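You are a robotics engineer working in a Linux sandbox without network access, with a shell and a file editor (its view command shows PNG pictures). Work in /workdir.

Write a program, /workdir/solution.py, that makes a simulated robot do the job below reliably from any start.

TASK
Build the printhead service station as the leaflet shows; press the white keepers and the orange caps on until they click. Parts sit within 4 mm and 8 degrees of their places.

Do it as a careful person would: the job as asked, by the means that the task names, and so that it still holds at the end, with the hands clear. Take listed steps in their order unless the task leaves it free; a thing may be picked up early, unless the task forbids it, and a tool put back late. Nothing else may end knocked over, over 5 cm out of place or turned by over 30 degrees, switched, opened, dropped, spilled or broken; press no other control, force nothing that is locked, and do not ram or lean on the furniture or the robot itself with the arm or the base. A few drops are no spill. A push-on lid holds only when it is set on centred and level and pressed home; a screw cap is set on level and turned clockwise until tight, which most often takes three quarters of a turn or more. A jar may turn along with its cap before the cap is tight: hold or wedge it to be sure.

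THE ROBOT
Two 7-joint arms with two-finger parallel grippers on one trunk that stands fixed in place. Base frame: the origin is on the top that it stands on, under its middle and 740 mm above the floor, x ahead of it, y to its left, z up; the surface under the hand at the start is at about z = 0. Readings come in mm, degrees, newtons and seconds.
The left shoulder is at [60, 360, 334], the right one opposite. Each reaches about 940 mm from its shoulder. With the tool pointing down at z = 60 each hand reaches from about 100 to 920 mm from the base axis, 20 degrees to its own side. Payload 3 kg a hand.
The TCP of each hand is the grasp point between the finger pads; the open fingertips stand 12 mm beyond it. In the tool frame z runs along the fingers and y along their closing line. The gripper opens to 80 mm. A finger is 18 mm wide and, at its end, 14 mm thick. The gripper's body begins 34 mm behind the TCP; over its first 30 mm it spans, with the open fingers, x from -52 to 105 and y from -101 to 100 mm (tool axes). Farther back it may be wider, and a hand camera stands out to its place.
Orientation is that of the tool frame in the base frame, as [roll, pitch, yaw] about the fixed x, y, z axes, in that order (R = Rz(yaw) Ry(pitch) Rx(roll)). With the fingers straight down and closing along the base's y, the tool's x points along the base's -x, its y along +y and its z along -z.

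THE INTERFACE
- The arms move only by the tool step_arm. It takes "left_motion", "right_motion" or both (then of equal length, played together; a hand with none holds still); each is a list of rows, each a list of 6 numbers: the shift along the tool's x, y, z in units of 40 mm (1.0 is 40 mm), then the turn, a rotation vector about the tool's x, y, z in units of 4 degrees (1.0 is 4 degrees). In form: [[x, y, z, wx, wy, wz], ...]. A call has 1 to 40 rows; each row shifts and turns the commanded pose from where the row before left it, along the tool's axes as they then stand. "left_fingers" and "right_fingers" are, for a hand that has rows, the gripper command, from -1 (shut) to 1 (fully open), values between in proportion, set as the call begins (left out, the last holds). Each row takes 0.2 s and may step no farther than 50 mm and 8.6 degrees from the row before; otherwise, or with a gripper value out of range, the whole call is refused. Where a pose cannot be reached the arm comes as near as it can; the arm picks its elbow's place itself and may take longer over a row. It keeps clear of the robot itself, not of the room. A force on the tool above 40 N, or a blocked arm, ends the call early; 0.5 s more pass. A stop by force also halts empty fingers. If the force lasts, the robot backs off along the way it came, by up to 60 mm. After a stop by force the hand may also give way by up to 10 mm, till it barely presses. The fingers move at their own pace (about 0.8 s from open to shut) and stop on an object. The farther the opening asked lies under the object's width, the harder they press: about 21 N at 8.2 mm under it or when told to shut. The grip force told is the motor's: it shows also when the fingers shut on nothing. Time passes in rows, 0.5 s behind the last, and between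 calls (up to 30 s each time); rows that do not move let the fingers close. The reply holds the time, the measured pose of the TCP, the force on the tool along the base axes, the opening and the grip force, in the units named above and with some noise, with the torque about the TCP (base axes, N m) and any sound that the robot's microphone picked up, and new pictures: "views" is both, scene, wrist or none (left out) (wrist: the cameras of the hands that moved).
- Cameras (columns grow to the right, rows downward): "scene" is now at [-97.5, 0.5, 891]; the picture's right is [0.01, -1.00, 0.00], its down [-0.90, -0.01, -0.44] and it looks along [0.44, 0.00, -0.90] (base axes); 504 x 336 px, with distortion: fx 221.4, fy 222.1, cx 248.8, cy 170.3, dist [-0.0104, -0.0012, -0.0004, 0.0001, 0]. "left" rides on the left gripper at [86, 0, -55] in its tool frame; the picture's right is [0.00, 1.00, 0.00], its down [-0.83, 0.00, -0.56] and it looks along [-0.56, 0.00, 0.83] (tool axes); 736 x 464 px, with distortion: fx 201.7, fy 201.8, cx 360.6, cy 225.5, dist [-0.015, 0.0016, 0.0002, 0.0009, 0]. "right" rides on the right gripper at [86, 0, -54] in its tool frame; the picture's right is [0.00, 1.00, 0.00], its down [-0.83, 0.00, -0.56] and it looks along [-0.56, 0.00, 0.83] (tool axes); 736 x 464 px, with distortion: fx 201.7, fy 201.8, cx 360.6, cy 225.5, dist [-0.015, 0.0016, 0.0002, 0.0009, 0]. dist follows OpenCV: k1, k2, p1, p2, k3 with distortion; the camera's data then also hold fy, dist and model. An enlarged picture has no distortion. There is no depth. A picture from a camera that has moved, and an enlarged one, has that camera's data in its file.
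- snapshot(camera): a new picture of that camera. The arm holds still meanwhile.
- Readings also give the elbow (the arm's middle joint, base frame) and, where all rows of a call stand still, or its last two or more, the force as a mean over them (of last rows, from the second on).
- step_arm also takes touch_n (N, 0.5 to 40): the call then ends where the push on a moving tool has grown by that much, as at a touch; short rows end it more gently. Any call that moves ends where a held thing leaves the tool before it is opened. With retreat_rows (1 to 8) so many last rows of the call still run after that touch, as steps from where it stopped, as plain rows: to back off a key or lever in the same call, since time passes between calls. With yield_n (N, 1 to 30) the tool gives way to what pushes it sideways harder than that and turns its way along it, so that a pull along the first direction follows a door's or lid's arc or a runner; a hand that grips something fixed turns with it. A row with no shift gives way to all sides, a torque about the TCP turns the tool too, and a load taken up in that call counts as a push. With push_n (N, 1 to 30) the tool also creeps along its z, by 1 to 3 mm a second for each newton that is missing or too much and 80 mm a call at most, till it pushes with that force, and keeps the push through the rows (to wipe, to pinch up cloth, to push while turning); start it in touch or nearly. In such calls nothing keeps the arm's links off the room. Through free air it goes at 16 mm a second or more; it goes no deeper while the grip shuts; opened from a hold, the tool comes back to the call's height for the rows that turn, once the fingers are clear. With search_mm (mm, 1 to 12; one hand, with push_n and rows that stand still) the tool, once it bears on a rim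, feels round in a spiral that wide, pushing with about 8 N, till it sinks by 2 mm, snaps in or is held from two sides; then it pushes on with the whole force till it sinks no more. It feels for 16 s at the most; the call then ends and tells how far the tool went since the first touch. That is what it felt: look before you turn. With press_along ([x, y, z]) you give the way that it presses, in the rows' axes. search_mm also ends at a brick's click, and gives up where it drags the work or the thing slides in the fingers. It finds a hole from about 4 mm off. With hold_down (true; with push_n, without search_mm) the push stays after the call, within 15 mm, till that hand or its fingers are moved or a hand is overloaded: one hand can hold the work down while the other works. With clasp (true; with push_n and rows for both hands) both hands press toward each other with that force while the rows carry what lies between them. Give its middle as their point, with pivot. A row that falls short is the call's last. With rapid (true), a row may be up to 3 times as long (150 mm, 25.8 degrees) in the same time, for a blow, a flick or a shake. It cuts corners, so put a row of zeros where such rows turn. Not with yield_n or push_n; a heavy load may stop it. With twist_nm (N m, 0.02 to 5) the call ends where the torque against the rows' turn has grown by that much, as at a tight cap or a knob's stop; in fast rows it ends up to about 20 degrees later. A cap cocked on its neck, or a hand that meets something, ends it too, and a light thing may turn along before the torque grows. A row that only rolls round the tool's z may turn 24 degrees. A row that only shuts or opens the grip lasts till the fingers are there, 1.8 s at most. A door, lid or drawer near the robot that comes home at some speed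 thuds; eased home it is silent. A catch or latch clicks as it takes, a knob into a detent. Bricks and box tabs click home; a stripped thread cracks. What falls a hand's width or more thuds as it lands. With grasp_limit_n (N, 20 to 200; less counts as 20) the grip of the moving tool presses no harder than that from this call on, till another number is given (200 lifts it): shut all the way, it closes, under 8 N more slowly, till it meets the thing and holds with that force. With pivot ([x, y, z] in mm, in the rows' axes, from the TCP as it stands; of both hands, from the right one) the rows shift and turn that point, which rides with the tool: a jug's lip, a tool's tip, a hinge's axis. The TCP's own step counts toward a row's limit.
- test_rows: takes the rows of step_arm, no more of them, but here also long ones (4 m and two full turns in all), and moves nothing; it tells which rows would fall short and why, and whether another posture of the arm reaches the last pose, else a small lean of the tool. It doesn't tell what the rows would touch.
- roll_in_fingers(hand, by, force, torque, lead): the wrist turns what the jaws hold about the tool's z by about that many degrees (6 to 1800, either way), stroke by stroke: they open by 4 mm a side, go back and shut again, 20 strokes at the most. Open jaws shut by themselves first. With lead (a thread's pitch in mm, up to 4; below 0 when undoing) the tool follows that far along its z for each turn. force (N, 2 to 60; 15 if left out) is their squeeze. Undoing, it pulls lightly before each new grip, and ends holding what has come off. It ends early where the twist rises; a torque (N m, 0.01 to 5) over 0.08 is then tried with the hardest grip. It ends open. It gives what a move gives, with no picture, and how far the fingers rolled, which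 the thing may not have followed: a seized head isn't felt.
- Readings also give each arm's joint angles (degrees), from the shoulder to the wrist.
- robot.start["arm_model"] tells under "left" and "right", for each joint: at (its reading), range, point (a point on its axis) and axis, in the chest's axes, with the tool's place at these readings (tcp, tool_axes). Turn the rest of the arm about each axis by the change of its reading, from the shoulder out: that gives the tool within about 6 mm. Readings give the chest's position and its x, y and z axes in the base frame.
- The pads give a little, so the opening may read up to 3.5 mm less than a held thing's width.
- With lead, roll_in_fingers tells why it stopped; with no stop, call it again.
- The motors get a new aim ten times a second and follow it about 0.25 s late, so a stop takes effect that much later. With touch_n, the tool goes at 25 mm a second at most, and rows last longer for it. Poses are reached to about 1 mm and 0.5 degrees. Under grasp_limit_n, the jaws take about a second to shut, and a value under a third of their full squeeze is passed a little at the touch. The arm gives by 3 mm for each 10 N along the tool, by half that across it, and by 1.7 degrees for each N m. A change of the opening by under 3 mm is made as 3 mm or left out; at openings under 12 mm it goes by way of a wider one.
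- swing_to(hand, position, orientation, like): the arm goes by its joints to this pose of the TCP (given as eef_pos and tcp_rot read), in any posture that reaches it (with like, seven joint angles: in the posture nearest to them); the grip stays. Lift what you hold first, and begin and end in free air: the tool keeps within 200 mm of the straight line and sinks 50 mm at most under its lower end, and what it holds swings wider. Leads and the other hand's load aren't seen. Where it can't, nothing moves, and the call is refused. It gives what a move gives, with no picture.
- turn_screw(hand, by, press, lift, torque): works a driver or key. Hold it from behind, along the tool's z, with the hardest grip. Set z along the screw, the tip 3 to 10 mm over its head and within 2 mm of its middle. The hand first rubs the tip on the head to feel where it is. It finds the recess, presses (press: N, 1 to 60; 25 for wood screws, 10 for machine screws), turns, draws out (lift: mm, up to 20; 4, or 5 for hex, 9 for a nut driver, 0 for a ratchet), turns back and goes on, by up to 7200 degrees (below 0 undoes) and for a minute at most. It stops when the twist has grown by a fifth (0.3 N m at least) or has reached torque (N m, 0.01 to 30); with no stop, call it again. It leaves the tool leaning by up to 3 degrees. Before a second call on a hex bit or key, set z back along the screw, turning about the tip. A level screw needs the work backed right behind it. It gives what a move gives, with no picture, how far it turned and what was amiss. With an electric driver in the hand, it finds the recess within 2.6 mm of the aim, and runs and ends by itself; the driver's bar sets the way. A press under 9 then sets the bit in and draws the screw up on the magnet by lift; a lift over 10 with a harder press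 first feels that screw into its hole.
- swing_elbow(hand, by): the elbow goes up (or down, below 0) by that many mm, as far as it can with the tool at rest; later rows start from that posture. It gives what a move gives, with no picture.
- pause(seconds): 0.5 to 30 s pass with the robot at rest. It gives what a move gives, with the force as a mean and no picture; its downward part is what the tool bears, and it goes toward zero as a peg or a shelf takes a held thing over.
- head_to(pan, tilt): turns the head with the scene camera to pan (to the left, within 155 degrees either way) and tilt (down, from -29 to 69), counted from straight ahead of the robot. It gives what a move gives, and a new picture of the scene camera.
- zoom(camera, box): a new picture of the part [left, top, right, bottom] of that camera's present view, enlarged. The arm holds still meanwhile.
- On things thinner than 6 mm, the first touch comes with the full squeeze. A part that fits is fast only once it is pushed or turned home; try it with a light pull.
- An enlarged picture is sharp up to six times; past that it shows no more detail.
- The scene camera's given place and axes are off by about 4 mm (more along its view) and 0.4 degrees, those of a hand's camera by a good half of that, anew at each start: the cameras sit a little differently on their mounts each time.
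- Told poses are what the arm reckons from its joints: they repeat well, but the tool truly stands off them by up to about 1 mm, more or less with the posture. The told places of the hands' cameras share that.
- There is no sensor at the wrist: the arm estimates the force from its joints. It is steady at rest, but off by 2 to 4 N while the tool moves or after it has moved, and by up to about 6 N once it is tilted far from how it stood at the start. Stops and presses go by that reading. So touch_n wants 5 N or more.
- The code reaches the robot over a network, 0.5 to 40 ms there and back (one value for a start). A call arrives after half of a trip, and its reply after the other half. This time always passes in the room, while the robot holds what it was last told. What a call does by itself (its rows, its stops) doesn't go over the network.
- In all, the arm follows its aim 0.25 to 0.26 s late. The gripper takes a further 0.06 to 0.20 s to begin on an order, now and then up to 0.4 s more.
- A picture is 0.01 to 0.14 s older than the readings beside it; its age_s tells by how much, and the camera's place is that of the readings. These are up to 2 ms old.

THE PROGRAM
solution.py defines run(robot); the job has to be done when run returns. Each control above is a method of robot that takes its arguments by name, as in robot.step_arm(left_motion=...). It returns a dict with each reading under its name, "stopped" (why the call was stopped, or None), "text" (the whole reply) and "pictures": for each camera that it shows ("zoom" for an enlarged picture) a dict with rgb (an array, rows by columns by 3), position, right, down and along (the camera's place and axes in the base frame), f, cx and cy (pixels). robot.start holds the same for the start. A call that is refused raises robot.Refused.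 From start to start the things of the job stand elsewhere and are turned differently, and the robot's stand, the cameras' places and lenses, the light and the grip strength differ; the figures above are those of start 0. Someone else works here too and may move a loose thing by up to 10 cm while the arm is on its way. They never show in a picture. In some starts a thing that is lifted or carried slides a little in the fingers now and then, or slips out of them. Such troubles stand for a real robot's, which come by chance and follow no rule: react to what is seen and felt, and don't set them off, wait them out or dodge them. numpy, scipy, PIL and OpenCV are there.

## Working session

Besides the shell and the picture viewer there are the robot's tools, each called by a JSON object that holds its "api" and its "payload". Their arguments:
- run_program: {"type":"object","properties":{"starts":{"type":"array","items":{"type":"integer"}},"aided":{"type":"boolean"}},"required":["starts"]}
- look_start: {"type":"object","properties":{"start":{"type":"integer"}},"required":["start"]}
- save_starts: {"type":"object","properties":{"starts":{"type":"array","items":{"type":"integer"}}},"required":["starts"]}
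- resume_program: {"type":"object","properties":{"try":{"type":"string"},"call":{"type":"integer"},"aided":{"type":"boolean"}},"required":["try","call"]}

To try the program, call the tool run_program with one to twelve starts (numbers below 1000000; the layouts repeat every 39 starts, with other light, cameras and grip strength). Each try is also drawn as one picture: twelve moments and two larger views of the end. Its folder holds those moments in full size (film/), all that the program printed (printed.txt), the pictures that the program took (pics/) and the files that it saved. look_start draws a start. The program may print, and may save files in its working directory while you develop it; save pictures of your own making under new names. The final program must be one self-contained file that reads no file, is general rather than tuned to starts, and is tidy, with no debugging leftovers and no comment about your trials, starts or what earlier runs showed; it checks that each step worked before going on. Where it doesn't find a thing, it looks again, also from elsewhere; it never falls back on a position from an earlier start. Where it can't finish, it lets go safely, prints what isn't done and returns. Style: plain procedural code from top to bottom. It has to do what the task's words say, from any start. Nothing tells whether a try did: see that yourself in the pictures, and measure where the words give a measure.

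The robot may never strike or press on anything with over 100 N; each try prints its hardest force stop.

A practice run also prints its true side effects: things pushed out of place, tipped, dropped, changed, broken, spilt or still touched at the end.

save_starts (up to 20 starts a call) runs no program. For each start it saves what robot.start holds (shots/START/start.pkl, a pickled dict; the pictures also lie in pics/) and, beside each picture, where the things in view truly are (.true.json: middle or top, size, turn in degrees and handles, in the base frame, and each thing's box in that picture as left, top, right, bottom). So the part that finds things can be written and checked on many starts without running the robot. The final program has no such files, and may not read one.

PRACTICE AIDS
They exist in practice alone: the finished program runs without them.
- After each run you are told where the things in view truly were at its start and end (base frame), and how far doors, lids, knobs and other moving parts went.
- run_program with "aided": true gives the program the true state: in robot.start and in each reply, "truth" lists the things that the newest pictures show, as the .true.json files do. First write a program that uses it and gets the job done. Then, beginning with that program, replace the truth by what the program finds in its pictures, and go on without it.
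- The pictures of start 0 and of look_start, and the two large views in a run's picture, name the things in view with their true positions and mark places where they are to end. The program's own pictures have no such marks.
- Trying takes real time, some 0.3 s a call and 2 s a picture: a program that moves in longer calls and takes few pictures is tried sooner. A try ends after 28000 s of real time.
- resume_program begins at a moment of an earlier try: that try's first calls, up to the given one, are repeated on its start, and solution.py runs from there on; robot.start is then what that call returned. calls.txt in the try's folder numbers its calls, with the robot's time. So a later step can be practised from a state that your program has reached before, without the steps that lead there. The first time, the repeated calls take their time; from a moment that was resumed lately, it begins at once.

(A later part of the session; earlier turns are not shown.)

```bash
cd /workdir; ls; wc -l src/*; cat build.sh; ls runs | tail -20; cat tmp/load.txt | tail -5
```

```text
__pycache__
ba.py
ba2.py
build.sh
dev_shapes.py
devaid.py
devcollect.py
devlib.py
devtail.py
devtruth.py
fingcal.py
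mont.py
ortho.py
pics
runs
shots
solution.py
src
start0
tmp
xl.py
  175 src/a_geom.py
   97 src/a_parts.py
  211 src/b_arm.py
  134 src/c_edges.py
  151 src/d_move.py
  404 src/e_find.py
  175 src/f_plan.py
  379 src/g_job.py
 1726 total
#!/bin/bash
# build.sh [extra dev files...] -> solution.py
cd /workdir; cat src/*.py "$@" > solution.py; python3 -m py_compile solution.py
015_start1
015_start13
015_start25
016_start1
016_start13
017_start1
018_start24
018_start6
019_start11
019_start12
019_start15
019_start8
020_start11
020_start17
020_start19
020_start2
020_start20
020_start22
020_start3
020_start4
Mem:            3984         371        3577          13         265        3613
 14:41:01 up  6:39,  0 users,  load average: 0.24, 0.70, 1.23
14:42:01
Mem:            3984         372        3334          13         507        3612
 14:42:01 up  6:40,  0 users,  load average: 0.86, 0.83, 1.24
```

```bash
cd /workdir; cat src/a_geom.py src/a_parts.py src/b_arm.py
```

```text
"""Builds the printhead service station with the two arms, guided by the hand cameras."""

import itertools

import cv2
import numpy as np
from scipy.sparse.csgraph import dijkstra
from scipy.spatial import ConvexHull
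from scipy.spatial.transform import Rotation
from scipy.stats import theilslopes

HANDS = ("left", "right")
RANDOM = np.random.default_rng(0)


# ---------------------------------------------------------------- poses (4 x 4, mm and degrees)


def shift(x=0.0, y=0.0, z=0.0):
    pose = np.eye(4)
    pose[:3, 3] = x, y, z
    return pose


def spin(x=0.0, y=0.0, z=0.0):
    pose = np.eye(4)
    pose[:3, :3] = cv2.Rodrigues(np.radians([x, y, z]))[0]
    return pose


def frame(axes, position):
    pose = shift(*position)
    pose[:3, :3] = Rotation.from_matrix(np.transpose(axes)).as_matrix()
    return pose


def pointing_down(heading, tilt=0.0):
    """A tool orientation: the camera's side faces the heading, and a positive tilt lifts that side."""
    return spin(z=heading) @ spin(x=180) @ spin(y=tilt)


def inverse(pose):
    return np.linalg.inv(pose)


def apply(pose, points):
    points = np.asarray(points, float)
    moved = points @ np.swapaxes(pose[..., :3, :3], -1, -2)
    return moved + (pose[..., :3, 3] if points.ndim == 1 else pose[..., None, :3, 3])


def nudged(pose, step):
    """The pose shifted by step[:3] and turned about its own origin by step[3:], in the outer axes."""
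    result = spin(*step[3:]) @ pose
    result[:3, 3] = pose[:3, 3] + step[:3]
    return result


def step_between(first, second):
    turn = Rotation.from_matrix(second[:3, :3] @ first[:3, :3].T).as_rotvec(degrees=True)
    return np.r_[second[:3, 3] - first[:3, 3], turn]


def near(first, second, mm, degrees):
    step = step_between(first, second)
    return np.linalg.norm(step[:3]) < mm and np.linalg.norm(step[3:]) < degrees


def heading_of(vector):
    return np.degrees(np.arctan2(vector[1], vector[0]))


def unit(vectors):
    return vectors / np.maximum(np.linalg.norm(vectors, axis=-1, keepdims=True), 1e-9)


def turn_onto(vector, target):
    """The least turn that carries a vector onto a unit vector less than a right angle away."""
    axis = np.cross(unit(vector), target)
    return np.degrees(np.arcsin(np.linalg.norm(axis))) * unit(axis)


# ---------------------------------------------------------------- blocks, for keeping clear of things

CUBE = np.array(list(itertools.product((-1, 1), repeat=3)), float)


def block(x0, x1, y0, y1, z0, z1):
    """A block, as the matrix that maps CUBE onto it."""
    return shift((x0 + x1) / 2, (y0 + y1) / 2, (z0 + z1) / 2) @ np.diag([(x1 - x0) / 2, (y1 - y0) / 2, (z1 - z0) / 2, 1])


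def drum(x, y, radius, height):
    return [shift(x, y) @ spin(z=turn) @ block(-radius, radius, -0.42 * radius, 0.42 * radius, 0, height)
            for turn in (0, 45, 90, 135)]


def point_gaps(points, blocks):
    """The distance from each point to the nearest block."""
    half = np.linalg.norm(blocks[:, :3, :3], axis=1)
    local = apply(inverse(blocks), points.reshape(-1, 3))
    outside = np.maximum(np.abs(local) - 1, 0) * half[:, None]
    return np.sqrt((outside ** 2).sum(axis=2).min(axis=0)).reshape(points.shape[:-1])


def block_gaps(first, second):
    """For each of the first blocks, the least gap to the second ones along a separating axis."""
    one, other = np.broadcast_arrays(first[:, None, :3].swapaxes(-1, -2), second[None, :, :3].swapaxes(-1, -2))
    crossed = np.cross(one[:, :, :3, None], other[:, :, None, :3]).reshape(len(first), len(second), 9, 3)
    axes = unit(np.concatenate([one[:, :, :3], other[:, :, :3], crossed], axis=2)).swapaxes(-1, -2)
    apart = np.abs((one[:, :, 3:] - other[:, :, 3:]) @ axes)[:, :, 0]
    return (apart - np.abs(one[:, :, :3] @ axes).sum(axis=2) - np.abs(other[:, :, :3] @ axes).sum(axis=2)).max(axis=2).min(axis=1)


def lowest(blocks):
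    return apply(blocks, CUBE)[..., 2].min()


# ---------------------------------------------------------------- shapes of convex solids, for seeing things


def layers(*rectangles, at=(0, 0)):
    """Corners of a solid through level rectangles, each given as (length, width, height)."""
    return [(at[0] + i * length / 2, at[1] + j * width / 2, z)
            for length, width, z in rectangles for i in (-1, 1) for j in (-1, 1)]


def discs(*circles, at=(0, 0)):
    """Corners of a round solid through level circles, each given as (radius, height)."""
    return [(at[0] + r * np.cos(a), at[1] + r * np.sin(a), z)
            for r, z in circles for a in np.radians(np.arange(0, 360, 15))]


def walls(length, width, thick, low, high, chamfer, at=(0, 0)):
    """Four mitred walls round an opening, chamfered at the mouth."""
    profile = [(0, low), (thick, low), (thick, high), (chamfer, high), (0, high - chamfer)]
    corners = [(-1, -1), (1, -1), (1, 1), (-1, 1), (-1, -1)]
    return [[(at[0] + i * (length / 2 + out), at[1] + j * (width / 2 + out), z) for i, j in ends for out, z in profile]
            for ends in zip(corners, corners[1:])]


def ring(inner, outer, low, high, at=(0, 0)):
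    angles = np.radians(np.arange(0, 361, 20))
    return [[(at[0] + r * np.cos(a), at[1] + r * np.sin(a), z) for a in ends for r in (inner, outer) for z in (low, high)]
            for ends in zip(angles, angles[1:])]


def make_shape(solids):
    points, planes, starts, edges, normals = [], [], [], [], []
    for corners in solids:
        hull = ConvexHull(np.array(corners, float))
        faces, face_of = np.unique(hull.equations.round(4) + 0.0, axis=0, return_inverse=True)
        for triangle, others in enumerate(hull.neighbors):
            for k, other in enumerate(others):
                if triangle < other and face_of[triangle] != face_of[other]:
                    edges.append(np.delete(hull.simplices[triangle], k) + len(points))
                    normals.append(hull.equations[[triangle, other], :3])
        starts.append(len(planes))
        planes.extend(faces)
        points.extend(corners)
    return dict(solids=[np.array(s, float) for s in solids], points=np.array(points, float), planes=np.array(planes),
                starts=np.array(starts), edges=np.array(edges), normals=np.array(normals))


def cast(shape, pose, origin, rays):
    """How far each ray runs before it meets the shape (inf if it misses), and the face's normal there."""
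    planes, starts = shape["planes"].astype(np.float32), shape["starts"]
    slope = (rays @ pose[:3, :3]).astype(np.float32) @ planes[:, :3].T
    slope[slope == 0] = 1e-9
    run = -(planes[:, :3] @ apply(inverse(pose), origin) + planes[:, 3]).astype(np.float32) / slope
    entering = np.where(slope < 0, run, -np.inf)
    enter = np.maximum.reduceat(entering, starts, axis=1)
    leave = np.minimum.reduceat(np.where(slope > 0, run, np.inf), starts, axis=1)
    depth = np.where((enter < leave) & (enter > 0), enter, np.inf).min(axis=1)
    return depth, planes[np.argmax(entering == depth[:, None], axis=1), :3]


# ---------------------------------------------------------------- the parts, each with its origin under its middle

FLOOR = 5.8
WELL, POSTS, WIPER_POCKETS = (-86, 0), ((0, 0), (96, 0)), ((-36, -16), (-36, 16))
CAP_POCKETS = (-28.5, -9.5, 9.5, 28.5)
POST_TIPS = np.array([block(x - 3, x + 3, -3, 3, 39, 42) for x, _ in POSTS])
RIMS = [block(-19.9, 116, -39.9, -37.2, 5.6, 14.5), block(-19.9, 116, 37.2, 39.9, 5.6, 14.5),
        block(113.2, 116, -37.2, 37.2, 5.6, 14.5)]


def make_kind(colour, size, solids, hold=0.0, blocks=None, is_round=False):
    """hold is the height at which the finger pads take the upright part."""
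    whole = block(-size[0] / 2, size[0] / 2, -size[1] / 2, size[1] / 2, 0, size[2])
    return dict(colour=colour, size=np.array(size, float), shape=make_shape(solids), hold=hold,
                blocks=np.array(blocks or [whole]), round=is_round)


KINDS = {
    "chassis": make_kind(
        "black", (232, 80, 42),
        [layers((200, 50, 0), (200, 50, 2.8)), layers((231.7, 79.8, 2.8), (231.7, 79.8, 5.6)),
         *apply(np.array(RIMS), CUBE), *walls(36.8, 52.8, 3, 5.6, 20, 1.5, WELL),
         *(wall for at in WIPER_POCKETS for wall in walls(12.6, 24.6, 3, 5.6, 15, 1.2, at)),
         *(discs((3, 5.6), (3, 40.5), (1.8, 42), at=at) for at in POSTS)],
        blocks=[block(-116, 116, -40, 40, 0, 6), *RIMS, block(-107.4, -64.6, -29.4, 29.4, 0, 20),
                block(-45.3, -26.7, -31.3, 31.3, 0, 15), *(block(x - 3, x + 3, -3, 3, 0, 42) for x, _ in POSTS)]),
    "pad": make_kind("pale", (36, 52, 28), [layers((34.3, 50.3, 0), (36, 52, 0.85), (36, 52, 27), (34, 50, 28))], 22.5),
    "hood": make_kind(
        "grey", (49, 65, 34),
        [*walls(43.6, 59.6, 2.6, 0, 34, 0.01), *(layers((43.6, 3, 30), (43.6, 3, 34), at=(0, y)) for y in range(-20, 21, 10))], 23),
    "spring": make_kind("grey", (12, 12, 20), [discs((5.4, 0), (6, 0.8), (6, 19.2), (5.4, 20))], 16, is_round=True),
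    "wiper": make_kind(
        "green", (12, 24, 31),
        [layers((10.5, 22.5, 0), (12, 24, 0.75), (12, 24, 21)), layers((3.2, 22, 21), (1.4, 22, 31))], 20.5,
        blocks=[block(-6, 6, -12, 12, 0, 21), block(-1.6, 1.6, -11, 11, 21, 31)]),
    "sled": make_kind(
        "blue", (115, 36, 11),
        [layers((78, 36, 0), (78, 36, 6)), *(wall for x in CAP_POCKETS for wall in walls(13.6, 28.6, 3, 6, 11, 1.2, (x, 0))),
         *ring(3.35, 9.5, 0, 5.5, (-48, 0)), *ring(3.35, 9.5, 0, 5.5, (48, 0))], 7,
        blocks=[block(-39, 39, -18, 18, 0, 11), block(-57.5, 57.5, -9.5, 9.5, 0, 5.5)]),
    "keeper": make_kind("pale", (14, 14, 14), [discs((7, 0), (7, 13), (6, 14))], 12, is_round=True),
    "cap": make_kind(
        "orange", (13, 28, 18), [layers((11.4, 26.4, 0), (13, 28, 0.8), (13, 28, 15)), *walls(8.2, 23.2, 2.4, 15, 18, 1)], 13),
}

# The leaflet's steps: each part with its seat in the chassis's frame.
STEPS = [("pad", shift(*WELL, FLOOR)), ("hood", shift(*WELL, FLOOR)),
         *(("spring", shift(*at, FLOOR)) for at in POSTS), *(("wiper", shift(*at, FLOOR)) for at in WIPER_POCKETS),
         ("sled", shift(48, 0, FLOOR + 20)), *(("keeper", shift(*at, FLOOR + 26)) for at in POSTS),
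         *(("cap", shift(48 + x, 0, FLOOR + 26)) for x in CAP_POCKETS)]

# How a part can rest, give or take half a turn about the upright.
RESTS = [spin(), spin(x=180), spin(y=90), spin(y=-90), spin(x=90), spin(x=-90)]


def resting(kind, turn, x=0.0, y=0.0, level=0.0):
    """The pose of a part that is turned so, with its middle over (x, y) and its lowest point on the level."""
    middle = apply(turn, [0, 0, KINDS[kind]["size"][2] / 2])
    return shift(x - middle[0], y - middle[1], level - apply(turn, KINDS[kind]["shape"]["points"])[:, 2].min()) @ turn


def middle_of(thing):
    return apply(thing["pose"], [0, 0, KINDS[thing["kind"]]["size"][2] / 2])


def blocks_of(thing):
    return thing["pose"] @ KINDS[thing["kind"]]["blocks"]


def corners_of(thing):
    return apply(blocks_of(thing), CUBE).reshape(-1, 3)


# ---------------------------------------------------------------- the robot's own build

MOUNT = shift(85.55, 0, -54.2) @ spin(z=90) @ spin(x=-34.23)
PALM = [block(-24, 24, -101, 101, -45, -34), block(-32, 32, -103, 103, -105, -42), block(-52, -28, -40, 40, -90, -38),
        block(30, 88, -35, 35, -105, -47), block(88, 98, -35, 35, -105, -51), block(98, 106, -35, 35, -105, -60)]
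FINGER = [block(-9, 9, 0, 14.5, -7, 12), shift(0, 15.5, -5.9) @ spin(x=31) @ block(-10.5, 10.5, -8, 0, -22, 0),
          block(-11.5, 11.5, 8, 27.5, -35, -22)]
STAND = [*drum(0, 0, 48, 88), block(-140, 72, -27, 27, 88, 110), shift(0, 0, 108) @ spin(y=-8) @ block(-22, 18, -16, 16, 0, 800),
         *(piece for y in (-360, 360) for piece in
           (*drum(60, y, 72, 140), block(-95, 76, y - 94, y + 94, 0, 22), block(-95, 60, y - 72, y + 72, 0, 105)))]

# Sharp edges of one finger, as pairs of ends (x, y out from the pad's face, z in the tool frame).
FINGER_LINES = np.array([
    [(8.93, 9.36, -5.87), (8.83, 9.41, 7.76)], [(7.14, 9.76, 11.01), (7.1, -0.49, 10.79)],
    [(-8.69, 8.06, -5.68), (-8.8, 0.1, -5.41)], [(-8.8, 0.1, -5.41), (-8.66, -0.04, 0.66)],
    [(8.74, 7.97, -6.01), (-7.51, 7.97, -6.04)], [(8.77, 14.41, -5.89), (8.79, 14.29, 7.6)],
    [(8.82, 15.93, -6.18), (10.14, 23.25, -19.19)], [(-8.83, 8.22, -6.64), (-10.06, 15.01, -18.12)],
    [(7.2, 14.46, 11.0), (7.38, 10.5, 10.89)]])


def hand_blocks(opening):
    return np.array([spin(z=side) @ shift(y=opening / 2) @ piece for side in (0, 180) for piece in FINGER] + PALM)


# ---------------------------------------------------------------- the arms' kinematics


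def read_arm(reading, hand):
    """The arm's joint axes in the base frame and balls that cover its links, in the posture that the model is told for."""
    model, chest = reading["arm_model"][hand], frame(reading["chest axes"], reading["chest position"])
    point, axis = apply(chest, model["point"]), unit(np.array(model["axis"]) @ chest[:3, :3].T)
    tool = chest @ frame(model["tool_axes"], model["tcp"])
    shoulder, elbow, wrist = point[1], point[3], point[4]
    forearm = axis[4] * np.sign(axis[4] @ (elbow - wrist))
    bulge = -np.sign(shoulder[1]) * 85 * axis[5]
    balls = [*((0, shoulder - [0, 0, drop], 57) for drop in (60, 120, 180)),
             *((0, shoulder + aside * axis[1], 56) for aside in (-73, 0, 73)),
             *((2, shoulder + part * (point[2] - shoulder), 57) for part in (0.3, 0.55, 0.8)),
             *((2, elbow + aside * axis[3], 57) for aside in (-55, 55)),
             *((4, wrist + up * forearm, 56) for up in (200, 260, 320)),
             *((4, wrist + up * forearm + bulge, radius) for up, radius in ((0, 47), (65, 42), (130, 38))),
             (5, wrist, 53), *((5, apply(tool, [0, 0, z]), 47) for z in (-240, -195)),
             (6, apply(tool, [0, 0, -145]), 48), *((6, apply(tool, [x, 0, -125]), 30) for x in (-55, 55)),
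             *((6, apply(tool, [0, y, -68]), 36) for y in (-72, -36, 0, 36, 72)),
             (6, apply(tool, [75, 0, -75]), 34), (6, apply(tool, [-32, 0, -60]), 28),
             *((6, apply(tool, [0, y, -8]), 22) for y in (-45, 0, 45))]
    link, centre, radius = (np.array(column) for column in zip(*balls))
    limits = np.array(model["range"])
    limits[5, 0] = 3  # the wrist is never bent backwards
    return dict(at=np.array(model["at"]), range=limits, point=point, axis=axis, tool=tool,
                link=link, centre=np.c_[centre, np.ones(len(link))], radius=radius, in_hand=np.arange(len(link)) >= len(link) - 10)


def joint_motion(arm, joint, radians):
    cross = np.cross(np.eye(3), arm["axis"][joint])
    angle = np.asarray(radians)[..., None, None]
    motion = np.zeros(angle.shape[:-2] + (4, 4)) + np.eye(4)
    motion[..., :3, :3] += np.sin(angle) * cross + (1 - np.cos(angle)) * cross @ cross
    motion[..., :3, 3] = arm["point"][joint] - motion[..., :3, :3] @ arm["point"][joint]
    return motion


def link_motions(arm, postures):
    """How each of the seven links has moved from the model's posture."""
    turns = np.radians(postures - arm["at"])
    motions = itertools.accumulate((joint_motion(arm, k, turns[..., k]) for k in range(7)), np.matmul)
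    return np.stack(list(motions), axis=-3)


def tool_in(arm, postures):
    return link_motions(arm, postures)[..., 6, :, :] @ arm["tool"]


def angle_about(axis, first, second):
    return np.arctan2(np.cross(first, second) @ axis, (first * second).sum(-1) - (first @ axis) * (second @ axis))


def two_turns(outer, inner, first, second, branch):
    """The turns about two square axes, the inner one first, that carry one vector onto the other."""
    with np.errstate(invalid="ignore"):
        aside = branch * np.sqrt((first ** 2).sum(-1) - (second @ outer) ** 2 - (first @ inner) ** 2)
    between = np.outer(second @ outer, outer) + np.outer(first @ inner, inner) + np.outer(aside, np.cross(outer, inner))
    return angle_about(outer, between, second), angle_about(inner, first, between)


def postures_for(arm, tool):
    """Joint angles within range that give this tool pose, for the last joint in steps of three degrees."""
    point, axis = arm["point"], arm["axis"]
    last = np.radians(np.arange(*arm["range"][6], 3.0) - arm["at"][6])
    q7, wrist_branch, shoulder_branch = (grid.ravel() for grid in np.meshgrid(last, (-1, 1), (-1, 1)))
    sixth = tool @ inverse(arm["tool"]) @ joint_motion(arm, 6, -q7)
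    shoulder = apply(inverse(sixth), point[1]) - point[4]
    upper, fore = (v - (v @ axis[3]) * axis[3] for v in (point[1] - point[3], point[4] - point[3]))
    with np.errstate(invalid="ignore"):
        inside = np.arccos((upper @ upper + fore @ fore - (shoulder ** 2).sum(-1)) / (2 * np.linalg.norm(upper) * np.linalg.norm(fore)))
    q4 = angle_about(axis[3], fore, upper) - inside
    q5, q6 = two_turns(axis[4], axis[5], shoulder, apply(joint_motion(arm, 3, -q4), point[1]) - point[4], wrist_branch)
    third = (sixth @ joint_motion(arm, 5, -q6) @ joint_motion(arm, 4, -q5) @ joint_motion(arm, 3, -q4))[:, :3, :3]
    q1, q2 = two_turns(axis[0], axis[1], np.tile(axis[2], (len(q7), 1)), third @ axis[2], shoulder_branch)
    rest = (joint_motion(arm, 1, -q2) @ joint_motion(arm, 0, -q1))[:, :3, :3] @ third
    q3 = angle_about(axis[2], axis[3], rest @ axis[3])
    middle = arm["range"].mean(axis=1)
    postures = (np.degrees(np.stack([q1, q2, q3, q4, q5, q6, q7], axis=1)) + arm["at"] - middle + 180) % 360 - 180 + middle
    return postures[joint_room(arm, postures) > 0]


def joint_room(arm, postures):
    return np.minimum(postures - arm["range"][:, 0], arm["range"][:, 1] - postures).min(axis=-1)


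def ball_centres(arm, postures):
    return np.einsum("...bij,bj->...bi", link_motions(arm, postures)[..., arm["link"], :3, :], arm["centre"])


def posture_of(world, hand):
    return np.array(world["now"][hand + "_joint angles"])


def tool_of(world, hand):
    pose = shift(*world["now"][hand + "_eef_pos"])
    pose[:3, :3] = Rotation.from_euler("xyz", world["now"][hand + "_tcp_rot"], degrees=True).as_matrix()
    return pose


def other_hand(hand):
    return HANDS[hand == "left"]


def side_of(hand):
    return 1 if hand == "left" else -1


# ---------------------------------------------------------------- keeping clear


def obstacles(world, without=None):
    things = [blocks_of(thing) for thing in world["things"] if thing is not without and thing is not world["held"]]
    return np.concatenate([STAND, world["room"], *things])


def clearance(world, hand, postures, blocks, with_hand=True):
    """The least gap in each posture between the arm and the bench, the blocks, its own foot and the other arm."""
    arm, other = world["arms"][hand], world["arms"][other_hand(hand)]
    centres, radius = ball_centres(arm, postures), arm["radius"]
    loose = (arm["link"] > 0) & (with_hand | ~arm["in_hand"])
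    room = np.minimum(point_gaps(centres[:, loose], blocks), centres[:, loose, 2]) - radius[loose]
    front, foot = arm["link"] > 3, arm["link"] == 0
    own = np.linalg.norm(centres[:, front, None] - centres[:, None, foot], axis=3) - radius[front, None] - radius[foot]
    beside = ball_centres(other, world["other posture"][hand])
    mutual = np.linalg.norm(centres[:, :, None] - beside, axis=3) - radius[:, None] - other["radius"] - 15
    return np.minimum(room.min(axis=1), np.minimum(own.min(axis=(1, 2)), mutual.min(axis=(1, 2))))


def strain(world, hand, postures, blocks):
    """How awkward each posture is: little room to things and to the joints' ends, a twisted arm."""
    gap, room = clearance(world, hand, postures, blocks, with_hand=False), joint_room(world["arms"][hand], postures)
    cost = 150 / np.maximum(gap + 5, 1) + 80 / (room + 2) + np.abs(postures) @ [0.02, 0.01, 0.04, 0, 0.03, 0, 0]
    return np.where((gap > 2) & (room > 1.5), cost, np.inf)


def stances(world, hand, tool, opening, blocks, rise):
    """Postures at some height over the tool pose from which the arm can come straight down to it, with their costs."""
    arm, pieces = world["arms"][hand], tool @ hand_blocks(opening)
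    gaps = block_gaps(pieces, blocks)
    if gaps.min() < 0.3 or lowest(pieces) < 0.5 or block_gaps(shift(z=rise) @ pieces, blocks).min() < min(gaps.min(), 4):
        return np.zeros((0, 7)), np.zeros(0)
    low, high = postures_for(arm, tool), postures_for(arm, shift(z=rise) @ tool)
    if not len(low) or not len(high):
        return np.zeros((0, 7)), np.zeros(0)
    apart = np.linalg.norm(high[:, None] - low, axis=2)
    below = np.argmin(apart, axis=1)
    costs = (strain(world, hand, high, blocks) + strain(world, hand, low, blocks)[below]) / 2 + 0.2 * apart.min(axis=1)
    usable = np.isfinite(costs) & (apart.min(axis=1) < 10 + 0.7 * rise)
    for posture in world["unreached"][hand]:
        usable &= np.abs(high - posture).max(axis=1) > 12
    return high[usable], costs[usable] + 40 / (gaps[:6].min() + 1) + 80 / (gaps[6:].min() + 1)


def best_stance(choices, start):
    postures, costs = choices
    if not len(costs):
        return np.inf, None
    costs = costs + 0.04 * np.abs(postures - start).max(axis=1)
    return costs.min(), postures[np.argmin(costs)]


def swing_is_clear(world, hand, first, second, blocks, margin):
    way = np.linspace(first, second, int(np.abs(second - first).max() / 3) + 3)
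    tools = tool_in(world["arms"][hand], way)
    places = tools[:, :3, 3]
    stray = np.linalg.norm(places - np.linspace(places[0], places[-1], len(way)), axis=1).max()
    floor = min(places[0, 2], places[-1, 2])
    if stray > 160 or places[:, 2].min() < max(floor - 30, min(floor - 3, 90)):
        return False
    gaps = clearance(world, hand, way, blocks)
    if world["held"]:
        carried = apply(tools @ world["held"]["grip"], corners_of(dict(world["held"], pose=shift())))
        gaps = np.minimum(gaps, np.minimum(point_gaps(carried, blocks), carried[..., 2]).min(axis=1))
    return gaps.min() >= min(margin, gaps[0] - 1, gaps[-1] - 1)


def plan_swings(world, hand, goal, barred):
    """Postures on a clear way to the goal, each reached from the one before by an even turn of all joints."""
    arm, blocks, start = world["arms"][hand], obstacles(world), posture_of(world, hand)
    nodes, verdicts = [start, goal, world["other posture"][other_hand(hand)], *world["trail"][hand][-5:-1]], {}
    for rise, spread, margin in ((50, 12, 18), (130, 20, 14), (220, 30, 10), (300, 30, 8), (90, 45, 8), (170, 45, 6)):
        for end in (start, goal):
            lifted = postures_for(arm, shift(z=rise) @ tool_in(arm, end))
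            nodes += sorted(lifted, key=lambda posture: np.linalg.norm(posture - end))[:1]
            if rise > 50 and len(lifted):
                nodes += list(RANDOM.permutation(lifted[clearance(world, hand, lifted, blocks) > 25])[:8])
        tries = start + RANDOM.random((400, 1)) * (goal - start) + RANDOM.normal(0, spread, (400, 7))
        tries = tries[(joint_room(arm, tries) > 3) & (tool_in(arm, tries)[:, 2, 3] > 110)]
        nodes += list(tries[clearance(world, hand, tries, blocks) > 25][:25]) if len(tries) else []
        lengths = 40 + np.linalg.norm((np.array(nodes)[:, None] - nodes) * [1, 1.5, 1, 1.5, 0.7, 1, 0.3], axis=2)
        verdicts = {pair: True for pair, clear in verdicts.items() if clear}
        for _ in range(250):
            before = dijkstra(lengths, indices=1, return_predecessors=True)[1]
            if before[0] < 0:
                break
            route = [0]
            while route[-1] != 1:
                route.append(before[route[-1]])
            for pair in zip(route, route[1:]):
                first, second = nodes[pair[0]], nodes[pair[1]]
                refused = any(np.abs(np.r_[first, second] - swing).max() < 3 for swing in barred)
                if not verdicts.get(pair) and (refused or not swing_is_clear(world, hand, first, second, blocks, margin)):
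                    lengths[pair], lengths[pair[::-1]] = 0, 0
                    break
                verdicts[pair] = True
            else:
                return [nodes[k] for k in route[1:]]
    return None
```

```bash
cd /workdir; cat src/c_edges.py src/d_move.py
```

```text
# ---------------------------------------------------------------- fitting shapes to the edges in pictures

EDGE_STEP = 0.35


def project(view, points):
    seen = apply(inverse(view["eye"]), points)
    return view["f"] * seen[..., :2] / np.maximum(seen[..., 2:], 1.0) + view["centre"]


def rays_through(view, pixels):
    flat = (np.asarray(pixels, float) - view["centre"]) / view["f"]
    return unit(np.concatenate([flat, np.ones_like(flat[..., :1])], axis=-1) @ view["eye"][:3, :3].T)


def on_level(view, pixels, height):
    rays, eye = rays_through(view, pixels), view["eye"][:3, 3]
    return eye + rays * (height - eye[2]) / np.minimum(rays[..., 2:], -1e-3)


def in_picture(view, pixels, border):
    rows, columns = view["rgb"].shape[:2]
    return ((pixels >= border) & (pixels <= np.array([columns, rows]) - 1 - border)).all(axis=-1)


def across(view, points, directions):
    along = unit(project(view, points + 0.01 * unit(directions)) - project(view, points))
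    return along[:, ::-1] * [1, -1]


def sample(image, pixels):
    pixels = pixels.astype(np.float32)
    return cv2.remap(image, pixels[..., 0], pixels[..., 1], cv2.INTER_LINEAR, borderMode=cv2.BORDER_REPLICATE)


def visible_edges(view, shape, pose, others):
    """Points (in the shape's frame) on those of its edges that show past the other shapes, with their directions."""
    eye = view["eye"][:3, 3]
    ends = shape["points"][shape["edges"]]
    facing = np.einsum("eij,ej->ei", shape["normals"], apply(inverse(pose), eye) - ends[:, 0]) > 0
    sharp = np.einsum("ej,ej->e", shape["normals"][:, 0], shape["normals"][:, 1]) < 0.9
    ends = ends[(facing[:, 0] != facing[:, 1]) | (facing[:, 0] & sharp)]
    length = np.linalg.norm(np.diff(project(view, apply(pose, ends)), axis=1)[:, 0], axis=1)
    counts = np.clip(np.ceil(length / np.clip(length.sum() / 150, 3, 9)), 1, 150).astype(int)
    directions = np.repeat(ends[:, 1] - ends[:, 0], counts, axis=0)
    part = np.concatenate([(np.arange(n) + 0.5) / n for n in counts])
    points = np.repeat(ends[:, 0], counts, axis=0) + part[:, None] * directions
    keep = in_picture(view, project(view, apply(pose, points)), 4)
    points, directions = points[keep], directions[keep]
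    placed = apply(pose, points)
    pixels, normals = project(view, placed), across(view, placed, directions @ pose[:3, :3].T)
    distance = np.linalg.norm(placed - eye, axis=1)
    (one, one_normal), (two, two_normal) = (cast(shape, pose, eye, rays_through(view, pixels + side * normals))
                                            for side in (-0.3, 0.3))
    slack = 0.3 + 2 * distance / view["f"]
    folded = (np.einsum("ij,ij->i", one_normal, two_normal) < 0.9) & (np.minimum(one, two) > distance - slack)
    stepped = (np.maximum(one, two) > distance + 2 * slack) & (np.minimum(one, two) > distance - slack - 2)
    keep = folded | stepped
    for other, other_pose in others:
        for side in (-3, 3):
            keep &= cast(other, other_pose, eye, rays_through(view, pixels + side * normals))[0] > distance - 0.5
    return points[keep], directions[keep]


def edge_candidates(view, pixels, normals, reach):
    """Offsets and clearness (0 to 1) of the picture's edges along each normal."""
    offsets = np.arange(-reach - 2.0, reach + 3.0)
    line = pixels[:, None] + offsets[None, :, None] * normals[:, None]
    tangent = (normals[:, ::-1] * [1, -1])[:, None]
    profile = sum(sample(view["tone"], line + k * tangent) for k in (-2, 0, 2)) / 3
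    slope = np.linalg.norm(profile[:, 2:] - profile[:, :-2], axis=2)
    before, middle, after = slope[:, :-2], slope[:, 1:-1], slope[:, 2:]
    bend = np.minimum(before - 2 * middle + after, -1e-6)
    clear = np.where((middle > before) & (middle >= after), middle ** 3 / (middle ** 3 + EDGE_STEP ** 3), 0.0)
    return offsets[2:-2] + np.clip(0.5 * (before - after) / bend, -1, 1), clear * np.sqrt(np.minimum(middle / (4 * EDGE_STEP), 1))


def edge_terms(views, edges_in, pose, spread):
    """For the model's edge points: how a step of the pose moves them, and the picture's edges near them."""
    found = []
    for view in views:
        points, directions = edges_in(view, pose)
        if len(points):
            pixels, normals = project(view, apply(pose, points)), across(view, apply(pose, points), directions @ pose[:3, :3].T)
            slopes = [((project(view, apply(nudged(pose, step), points)) - pixels) * normals).sum(axis=1) / 0.01
                      for step in 0.01 * np.eye(6)]
            found.append((view, pixels, normals, np.transpose(slopes)))
    if not found:
        return None
    slopes = np.concatenate([entry[3] for entry in found])
    reach = int(np.clip(2.5 * np.linalg.norm(slopes * spread, axis=1).max(), 6, 90))
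    offsets, clear = zip(*(edge_candidates(*entry[:3], reach) for entry in found))
    return slopes, np.concatenate(offsets), np.concatenate(clear)


def search_step(slopes, clear, spread):
    """The step, of many tried within the spread, that brings the most model points onto edges."""
    reach = clear.shape[1] // 2
    blur = max(1.2, reach / 14)
    kernel = np.exp(-0.5 * (np.subtract.outer(np.arange(2 * reach + 1), np.arange(2 * reach + 1)) / blur) ** 2)
    chosen = np.arange(0, len(slopes), len(slopes) // 300 + 1)
    support = np.pad((clear[chosen, :, None] * kernel).max(axis=1), ((0, 0), (1, 1)))
    steps = RANDOM.normal(0, 1, (5000, 6))
    columns = np.clip(np.rint(steps * spread @ slopes[chosen].T).astype(int) + reach + 1, 0, 2 * reach + 2)
    scores = support[np.arange(len(chosen)), columns].mean(axis=1) - 0.002 * (steps ** 2).sum(axis=1)
    return steps[np.argmax(scores)] * spread, blur


def fit_edges(views, edges_in, start, spread):
    """The pose near the start whose edges best match the pictures, and the share of its edges that were found."""
    pose, spread, share = start, np.array(spread, float), 0.0
    for stage in range(3):
        terms = edge_terms(views, edges_in, pose, spread * (stage == 0))
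        if terms is None:
            return start, 0.0
        slopes, offsets, clear = terms
        step, blur = search_step(slopes, clear, spread) if stage == 0 else (np.zeros(6), 1.2)
        for width in (1.5 * blur, blur, blur, 1.5, 1.0):
            weights = clear * np.exp(-0.5 * ((offsets - (slopes @ step)[:, None]) / width) ** 2)
            support = weights.sum(axis=1)
            targets = (weights * offsets).sum(axis=1) / np.maximum(support, 1e-9)
            trust = support / (support + 0.15)
            weighted = slopes.T * trust / (3 * width) ** 2
            step = np.linalg.solve(weighted @ slopes + np.diag(spread ** -2.0),
                                   weighted @ targets - step_between(start, pose) / spread ** 2)
            share = trust.mean()
        pose = nudged(pose, step)
    return pose, share


def fit_shape(view, shape, start, spread, others):
    return fit_edges([view], lambda seen, pose: visible_edges(seen, shape, pose, others), start, spread)


# ---------------------------------------------------------------- moving and looking


def call(world, method, **arguments):
    reply = getattr(world["robot"], method)(**arguments)
    world["now"].update(reply)
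    world["clicks"] += "snap" in reply["text"]
    return reply


def rows_between(start, goal, stride):
    step = step_between(start, goal)
    count = int(np.ceil(max(np.linalg.norm(step[:3]) / stride, np.linalg.norm(step[3:]) / 6, 1)))
    return [np.r_[step[:3] @ axes / 40 / count, step[3:] @ axes / 4 / count].tolist()
            for axes in (nudged(start, step * k / count)[:3, :3] for k in range(count))]


def in_reach(world, hand, goal):
    rows = rows_between(world["aim"][hand], goal, 25)[:40]
    return "fall short" not in world["robot"].test_rows(**{hand + "_motion": rows})["text"]


def glide(world, hand, goal, stride=25.0, **options):
    """Moves the tool straight to the goal; tells whether it got there."""
    rows = rows_between(world["aim"][hand], goal, stride)
    for first in range(0, len(rows), 40):
        if call(world, "step_arm", **{hand + "_motion": rows[first:first + 40]}, **options)["stopped"]:
            break
    arrived = not world["now"]["stopped"] and near(tool_of(world, hand), goal, 4, 2)
    world["aim"][hand] = goal if arrived else tool_of(world, hand)
    return arrived


def set_fingers(world, hand, opening, **options):
    command = float(np.clip(opening / 40 - 1, -1, 1))
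    call(world, "step_arm", **{hand + "_motion": [[0.0] * 6] * 3, hand + "_fingers": command}, **options)


def open_wide(world, hand):
    if world["now"][hand + "_width"] < 75:
        set_fingers(world, hand, 80)


def stands_as(world, hand, posture):
    """Whether the arm's links are about where the posture has them."""
    now, wanted = ball_centres(world["arms"][hand], np.array([posture_of(world, hand), posture]))
    return np.linalg.norm(now - wanted, axis=1).max() < 50


def swing(world, hand, goal):
    """Brings the arm to the posture by a clear way; tells whether it got there."""
    arm, barred = world["arms"][hand], []
    for _ in range(6):
        route = plan_swings(world, hand, goal, barred) if sum((swung[7:] == goal).all() for swung in barred) < 3 else None
        if route is None:
            break
        for posture in route:
            tool = tool_in(arm, posture)
            angles = Rotation.from_matrix(tool[:3, :3]).as_euler("xyz", degrees=True)
            try:
                call(world, "swing_to", hand=hand, position=tool[:3, 3].tolist(), orientation=angles.tolist(), like=posture.tolist())
            except world["robot"].Refused:
                barred.append(np.r_[posture_of(world, hand), posture])
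                break
            if world["now"]["stopped"]:
                world["aim"][hand] = tool_of(world, hand)
                return False
            world["aim"][hand] = tool
            world["trail"][hand].append(posture)
            if not stands_as(world, hand, posture):
                break
        else:
            return True
    world["unreached"][hand].append(goal)
    return False


def swing_to_pose(world, hand, tool):
    choices = stances(world, hand, tool, 80, obstacles(world), 0)
    posture = best_stance(choices, posture_of(world, hand))[1]
    return posture is not None and swing(world, hand, posture)


def parking_posture(arm, hand):
    postures = postures_for(arm, shift(430, 520 * side_of(hand), 330) @ pointing_down(180 + 20 * side_of(hand)))
    return postures[np.argmin(np.abs(postures[:, [0, 2, 4]]).sum(axis=1))]


def is_parked(world, hand):
    return stands_as(world, hand, world["other posture"][other_hand(hand)])


def park(world, hand):
    """Puts the arm aside, where it leaves the bench to the other one."""
    return is_parked(world, hand) or swing(world, hand, world["other posture"][other_hand(hand)])


def enlarge(world, hand, box):
    picture = call(world, "zoom", camera=hand, box=[float(edge) for edge in box])["pictures"]["zoom"]
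    tool = frame([picture["right"], picture["down"], picture["along"]], picture["position"]) @ inverse(MOUNT)
    tool[:3, 3] = (tool[:3, 3] + world["now"][hand + "_eef_pos"]) / 2
    return dict(rgb=picture["rgb"], tone=cv2.GaussianBlur(np.sqrt(picture["rgb"].astype(np.float32) + 4), (0, 0), 0.9),
                hand=hand, tool=tool, eye=tool @ world["mount"][hand], f=picture["f"],
                centre=np.array([picture["cx"], picture["cy"]]), opening=world["now"][hand + "_width"],
                postures={each: posture_of(world, each) for each in HANDS})


def look(world, hand, points, margin):
    """An enlarged picture from the hand's camera that holds the points, with a margin in mm round them."""
    lens = world["robot"].start["pictures"][hand]
    whole = np.array(lens["rgb"].shape[1::-1], float)
    camera = dict(eye=tool_of(world, hand) @ world["mount"][hand], f=lens["f"], centre=np.array([lens["cx"], lens["cy"]]))
    pixels = project(camera, (np.reshape(points, (-1, 1, 3)) + margin * np.r_[np.eye(3), -np.eye(3)]).reshape(-1, 3))
    half = whole / 2 * np.clip((np.ptp(pixels, axis=0) / whole).max(), 1 / 6, 0.7)
    middle = np.clip((pixels.min(axis=0) + pixels.max(axis=0)) / 2, half, whole - half)
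    return enlarge(world, hand, np.r_[middle - half, middle + half])


def finger_edges(view, pose):
    """Points on the fingers' sharp edges, in the frame of the camera as it should sit."""
    lines = np.concatenate([(FINGER_LINES + [0, view["opening"] / 2, 0]) * [1, side, 1] for side in (-1, 1)])
    lines = apply(inverse(MOUNT), lines)
    points = np.concatenate([np.linspace(first, second, 16)[1:-1] for first, second in lines])
    keep = in_picture(view, project(view, apply(pose, points)), 5)
    return points[keep], np.repeat(lines[:, 1] - lines[:, 0], 14, axis=0)[keep]


def calibrate_camera(world, hand):
    """Finds how the camera sits on its mount from where it sees the open fingers; tells whether they were found."""
    views = [dict(look(world, hand, apply(tool_of(world, hand), [0, side * 48, -3]), 19), eye=MOUNT) for side in (-1, 1)]
    pose, share = fit_edges(views, finger_edges, MOUNT, [2.5, 2.5, 2.5, 0.25, 0.25, 0.25])
    world["mount"][hand] = MOUNT @ inverse(pose) @ MOUNT
    note('calibrated', step_between(MOUNT, world['mount'][hand]), share)
    return share > 0.7


def make_world(robot):
    arms = {hand: read_arm(robot.start, hand) for hand in HANDS}
    world = dict(robot=robot, now=dict(robot.start), arms=arms, things=[], held=None, mount=dict.fromkeys(HANDS, MOUNT),
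                 room=leaflet_blocks(shift(445), 700), bench=(-700, 700), mishaps=0, clicks=0, dismissed=[], stale=True)
    world["bench tint"], world["trail"], world["unreached"] = {}, {hand: [] for hand in HANDS}, {hand: [] for hand in HANDS}
    world["aim"] = {hand: tool_of(world, hand) for hand in HANDS}
    world["other posture"] = {other_hand(hand): parking_posture(arms[hand], hand) for hand in HANDS}
    return world


def leaflet_blocks(foot, width):
    """The leaning leaflet, from the middle of its lower edge, and the wall behind it."""
    return foot @ np.array([spin(y=35) @ block(0, 60, -width / 2, width / 2, 0, 330), block(195, 300, -1500, 1500, 0, 1500)])
```

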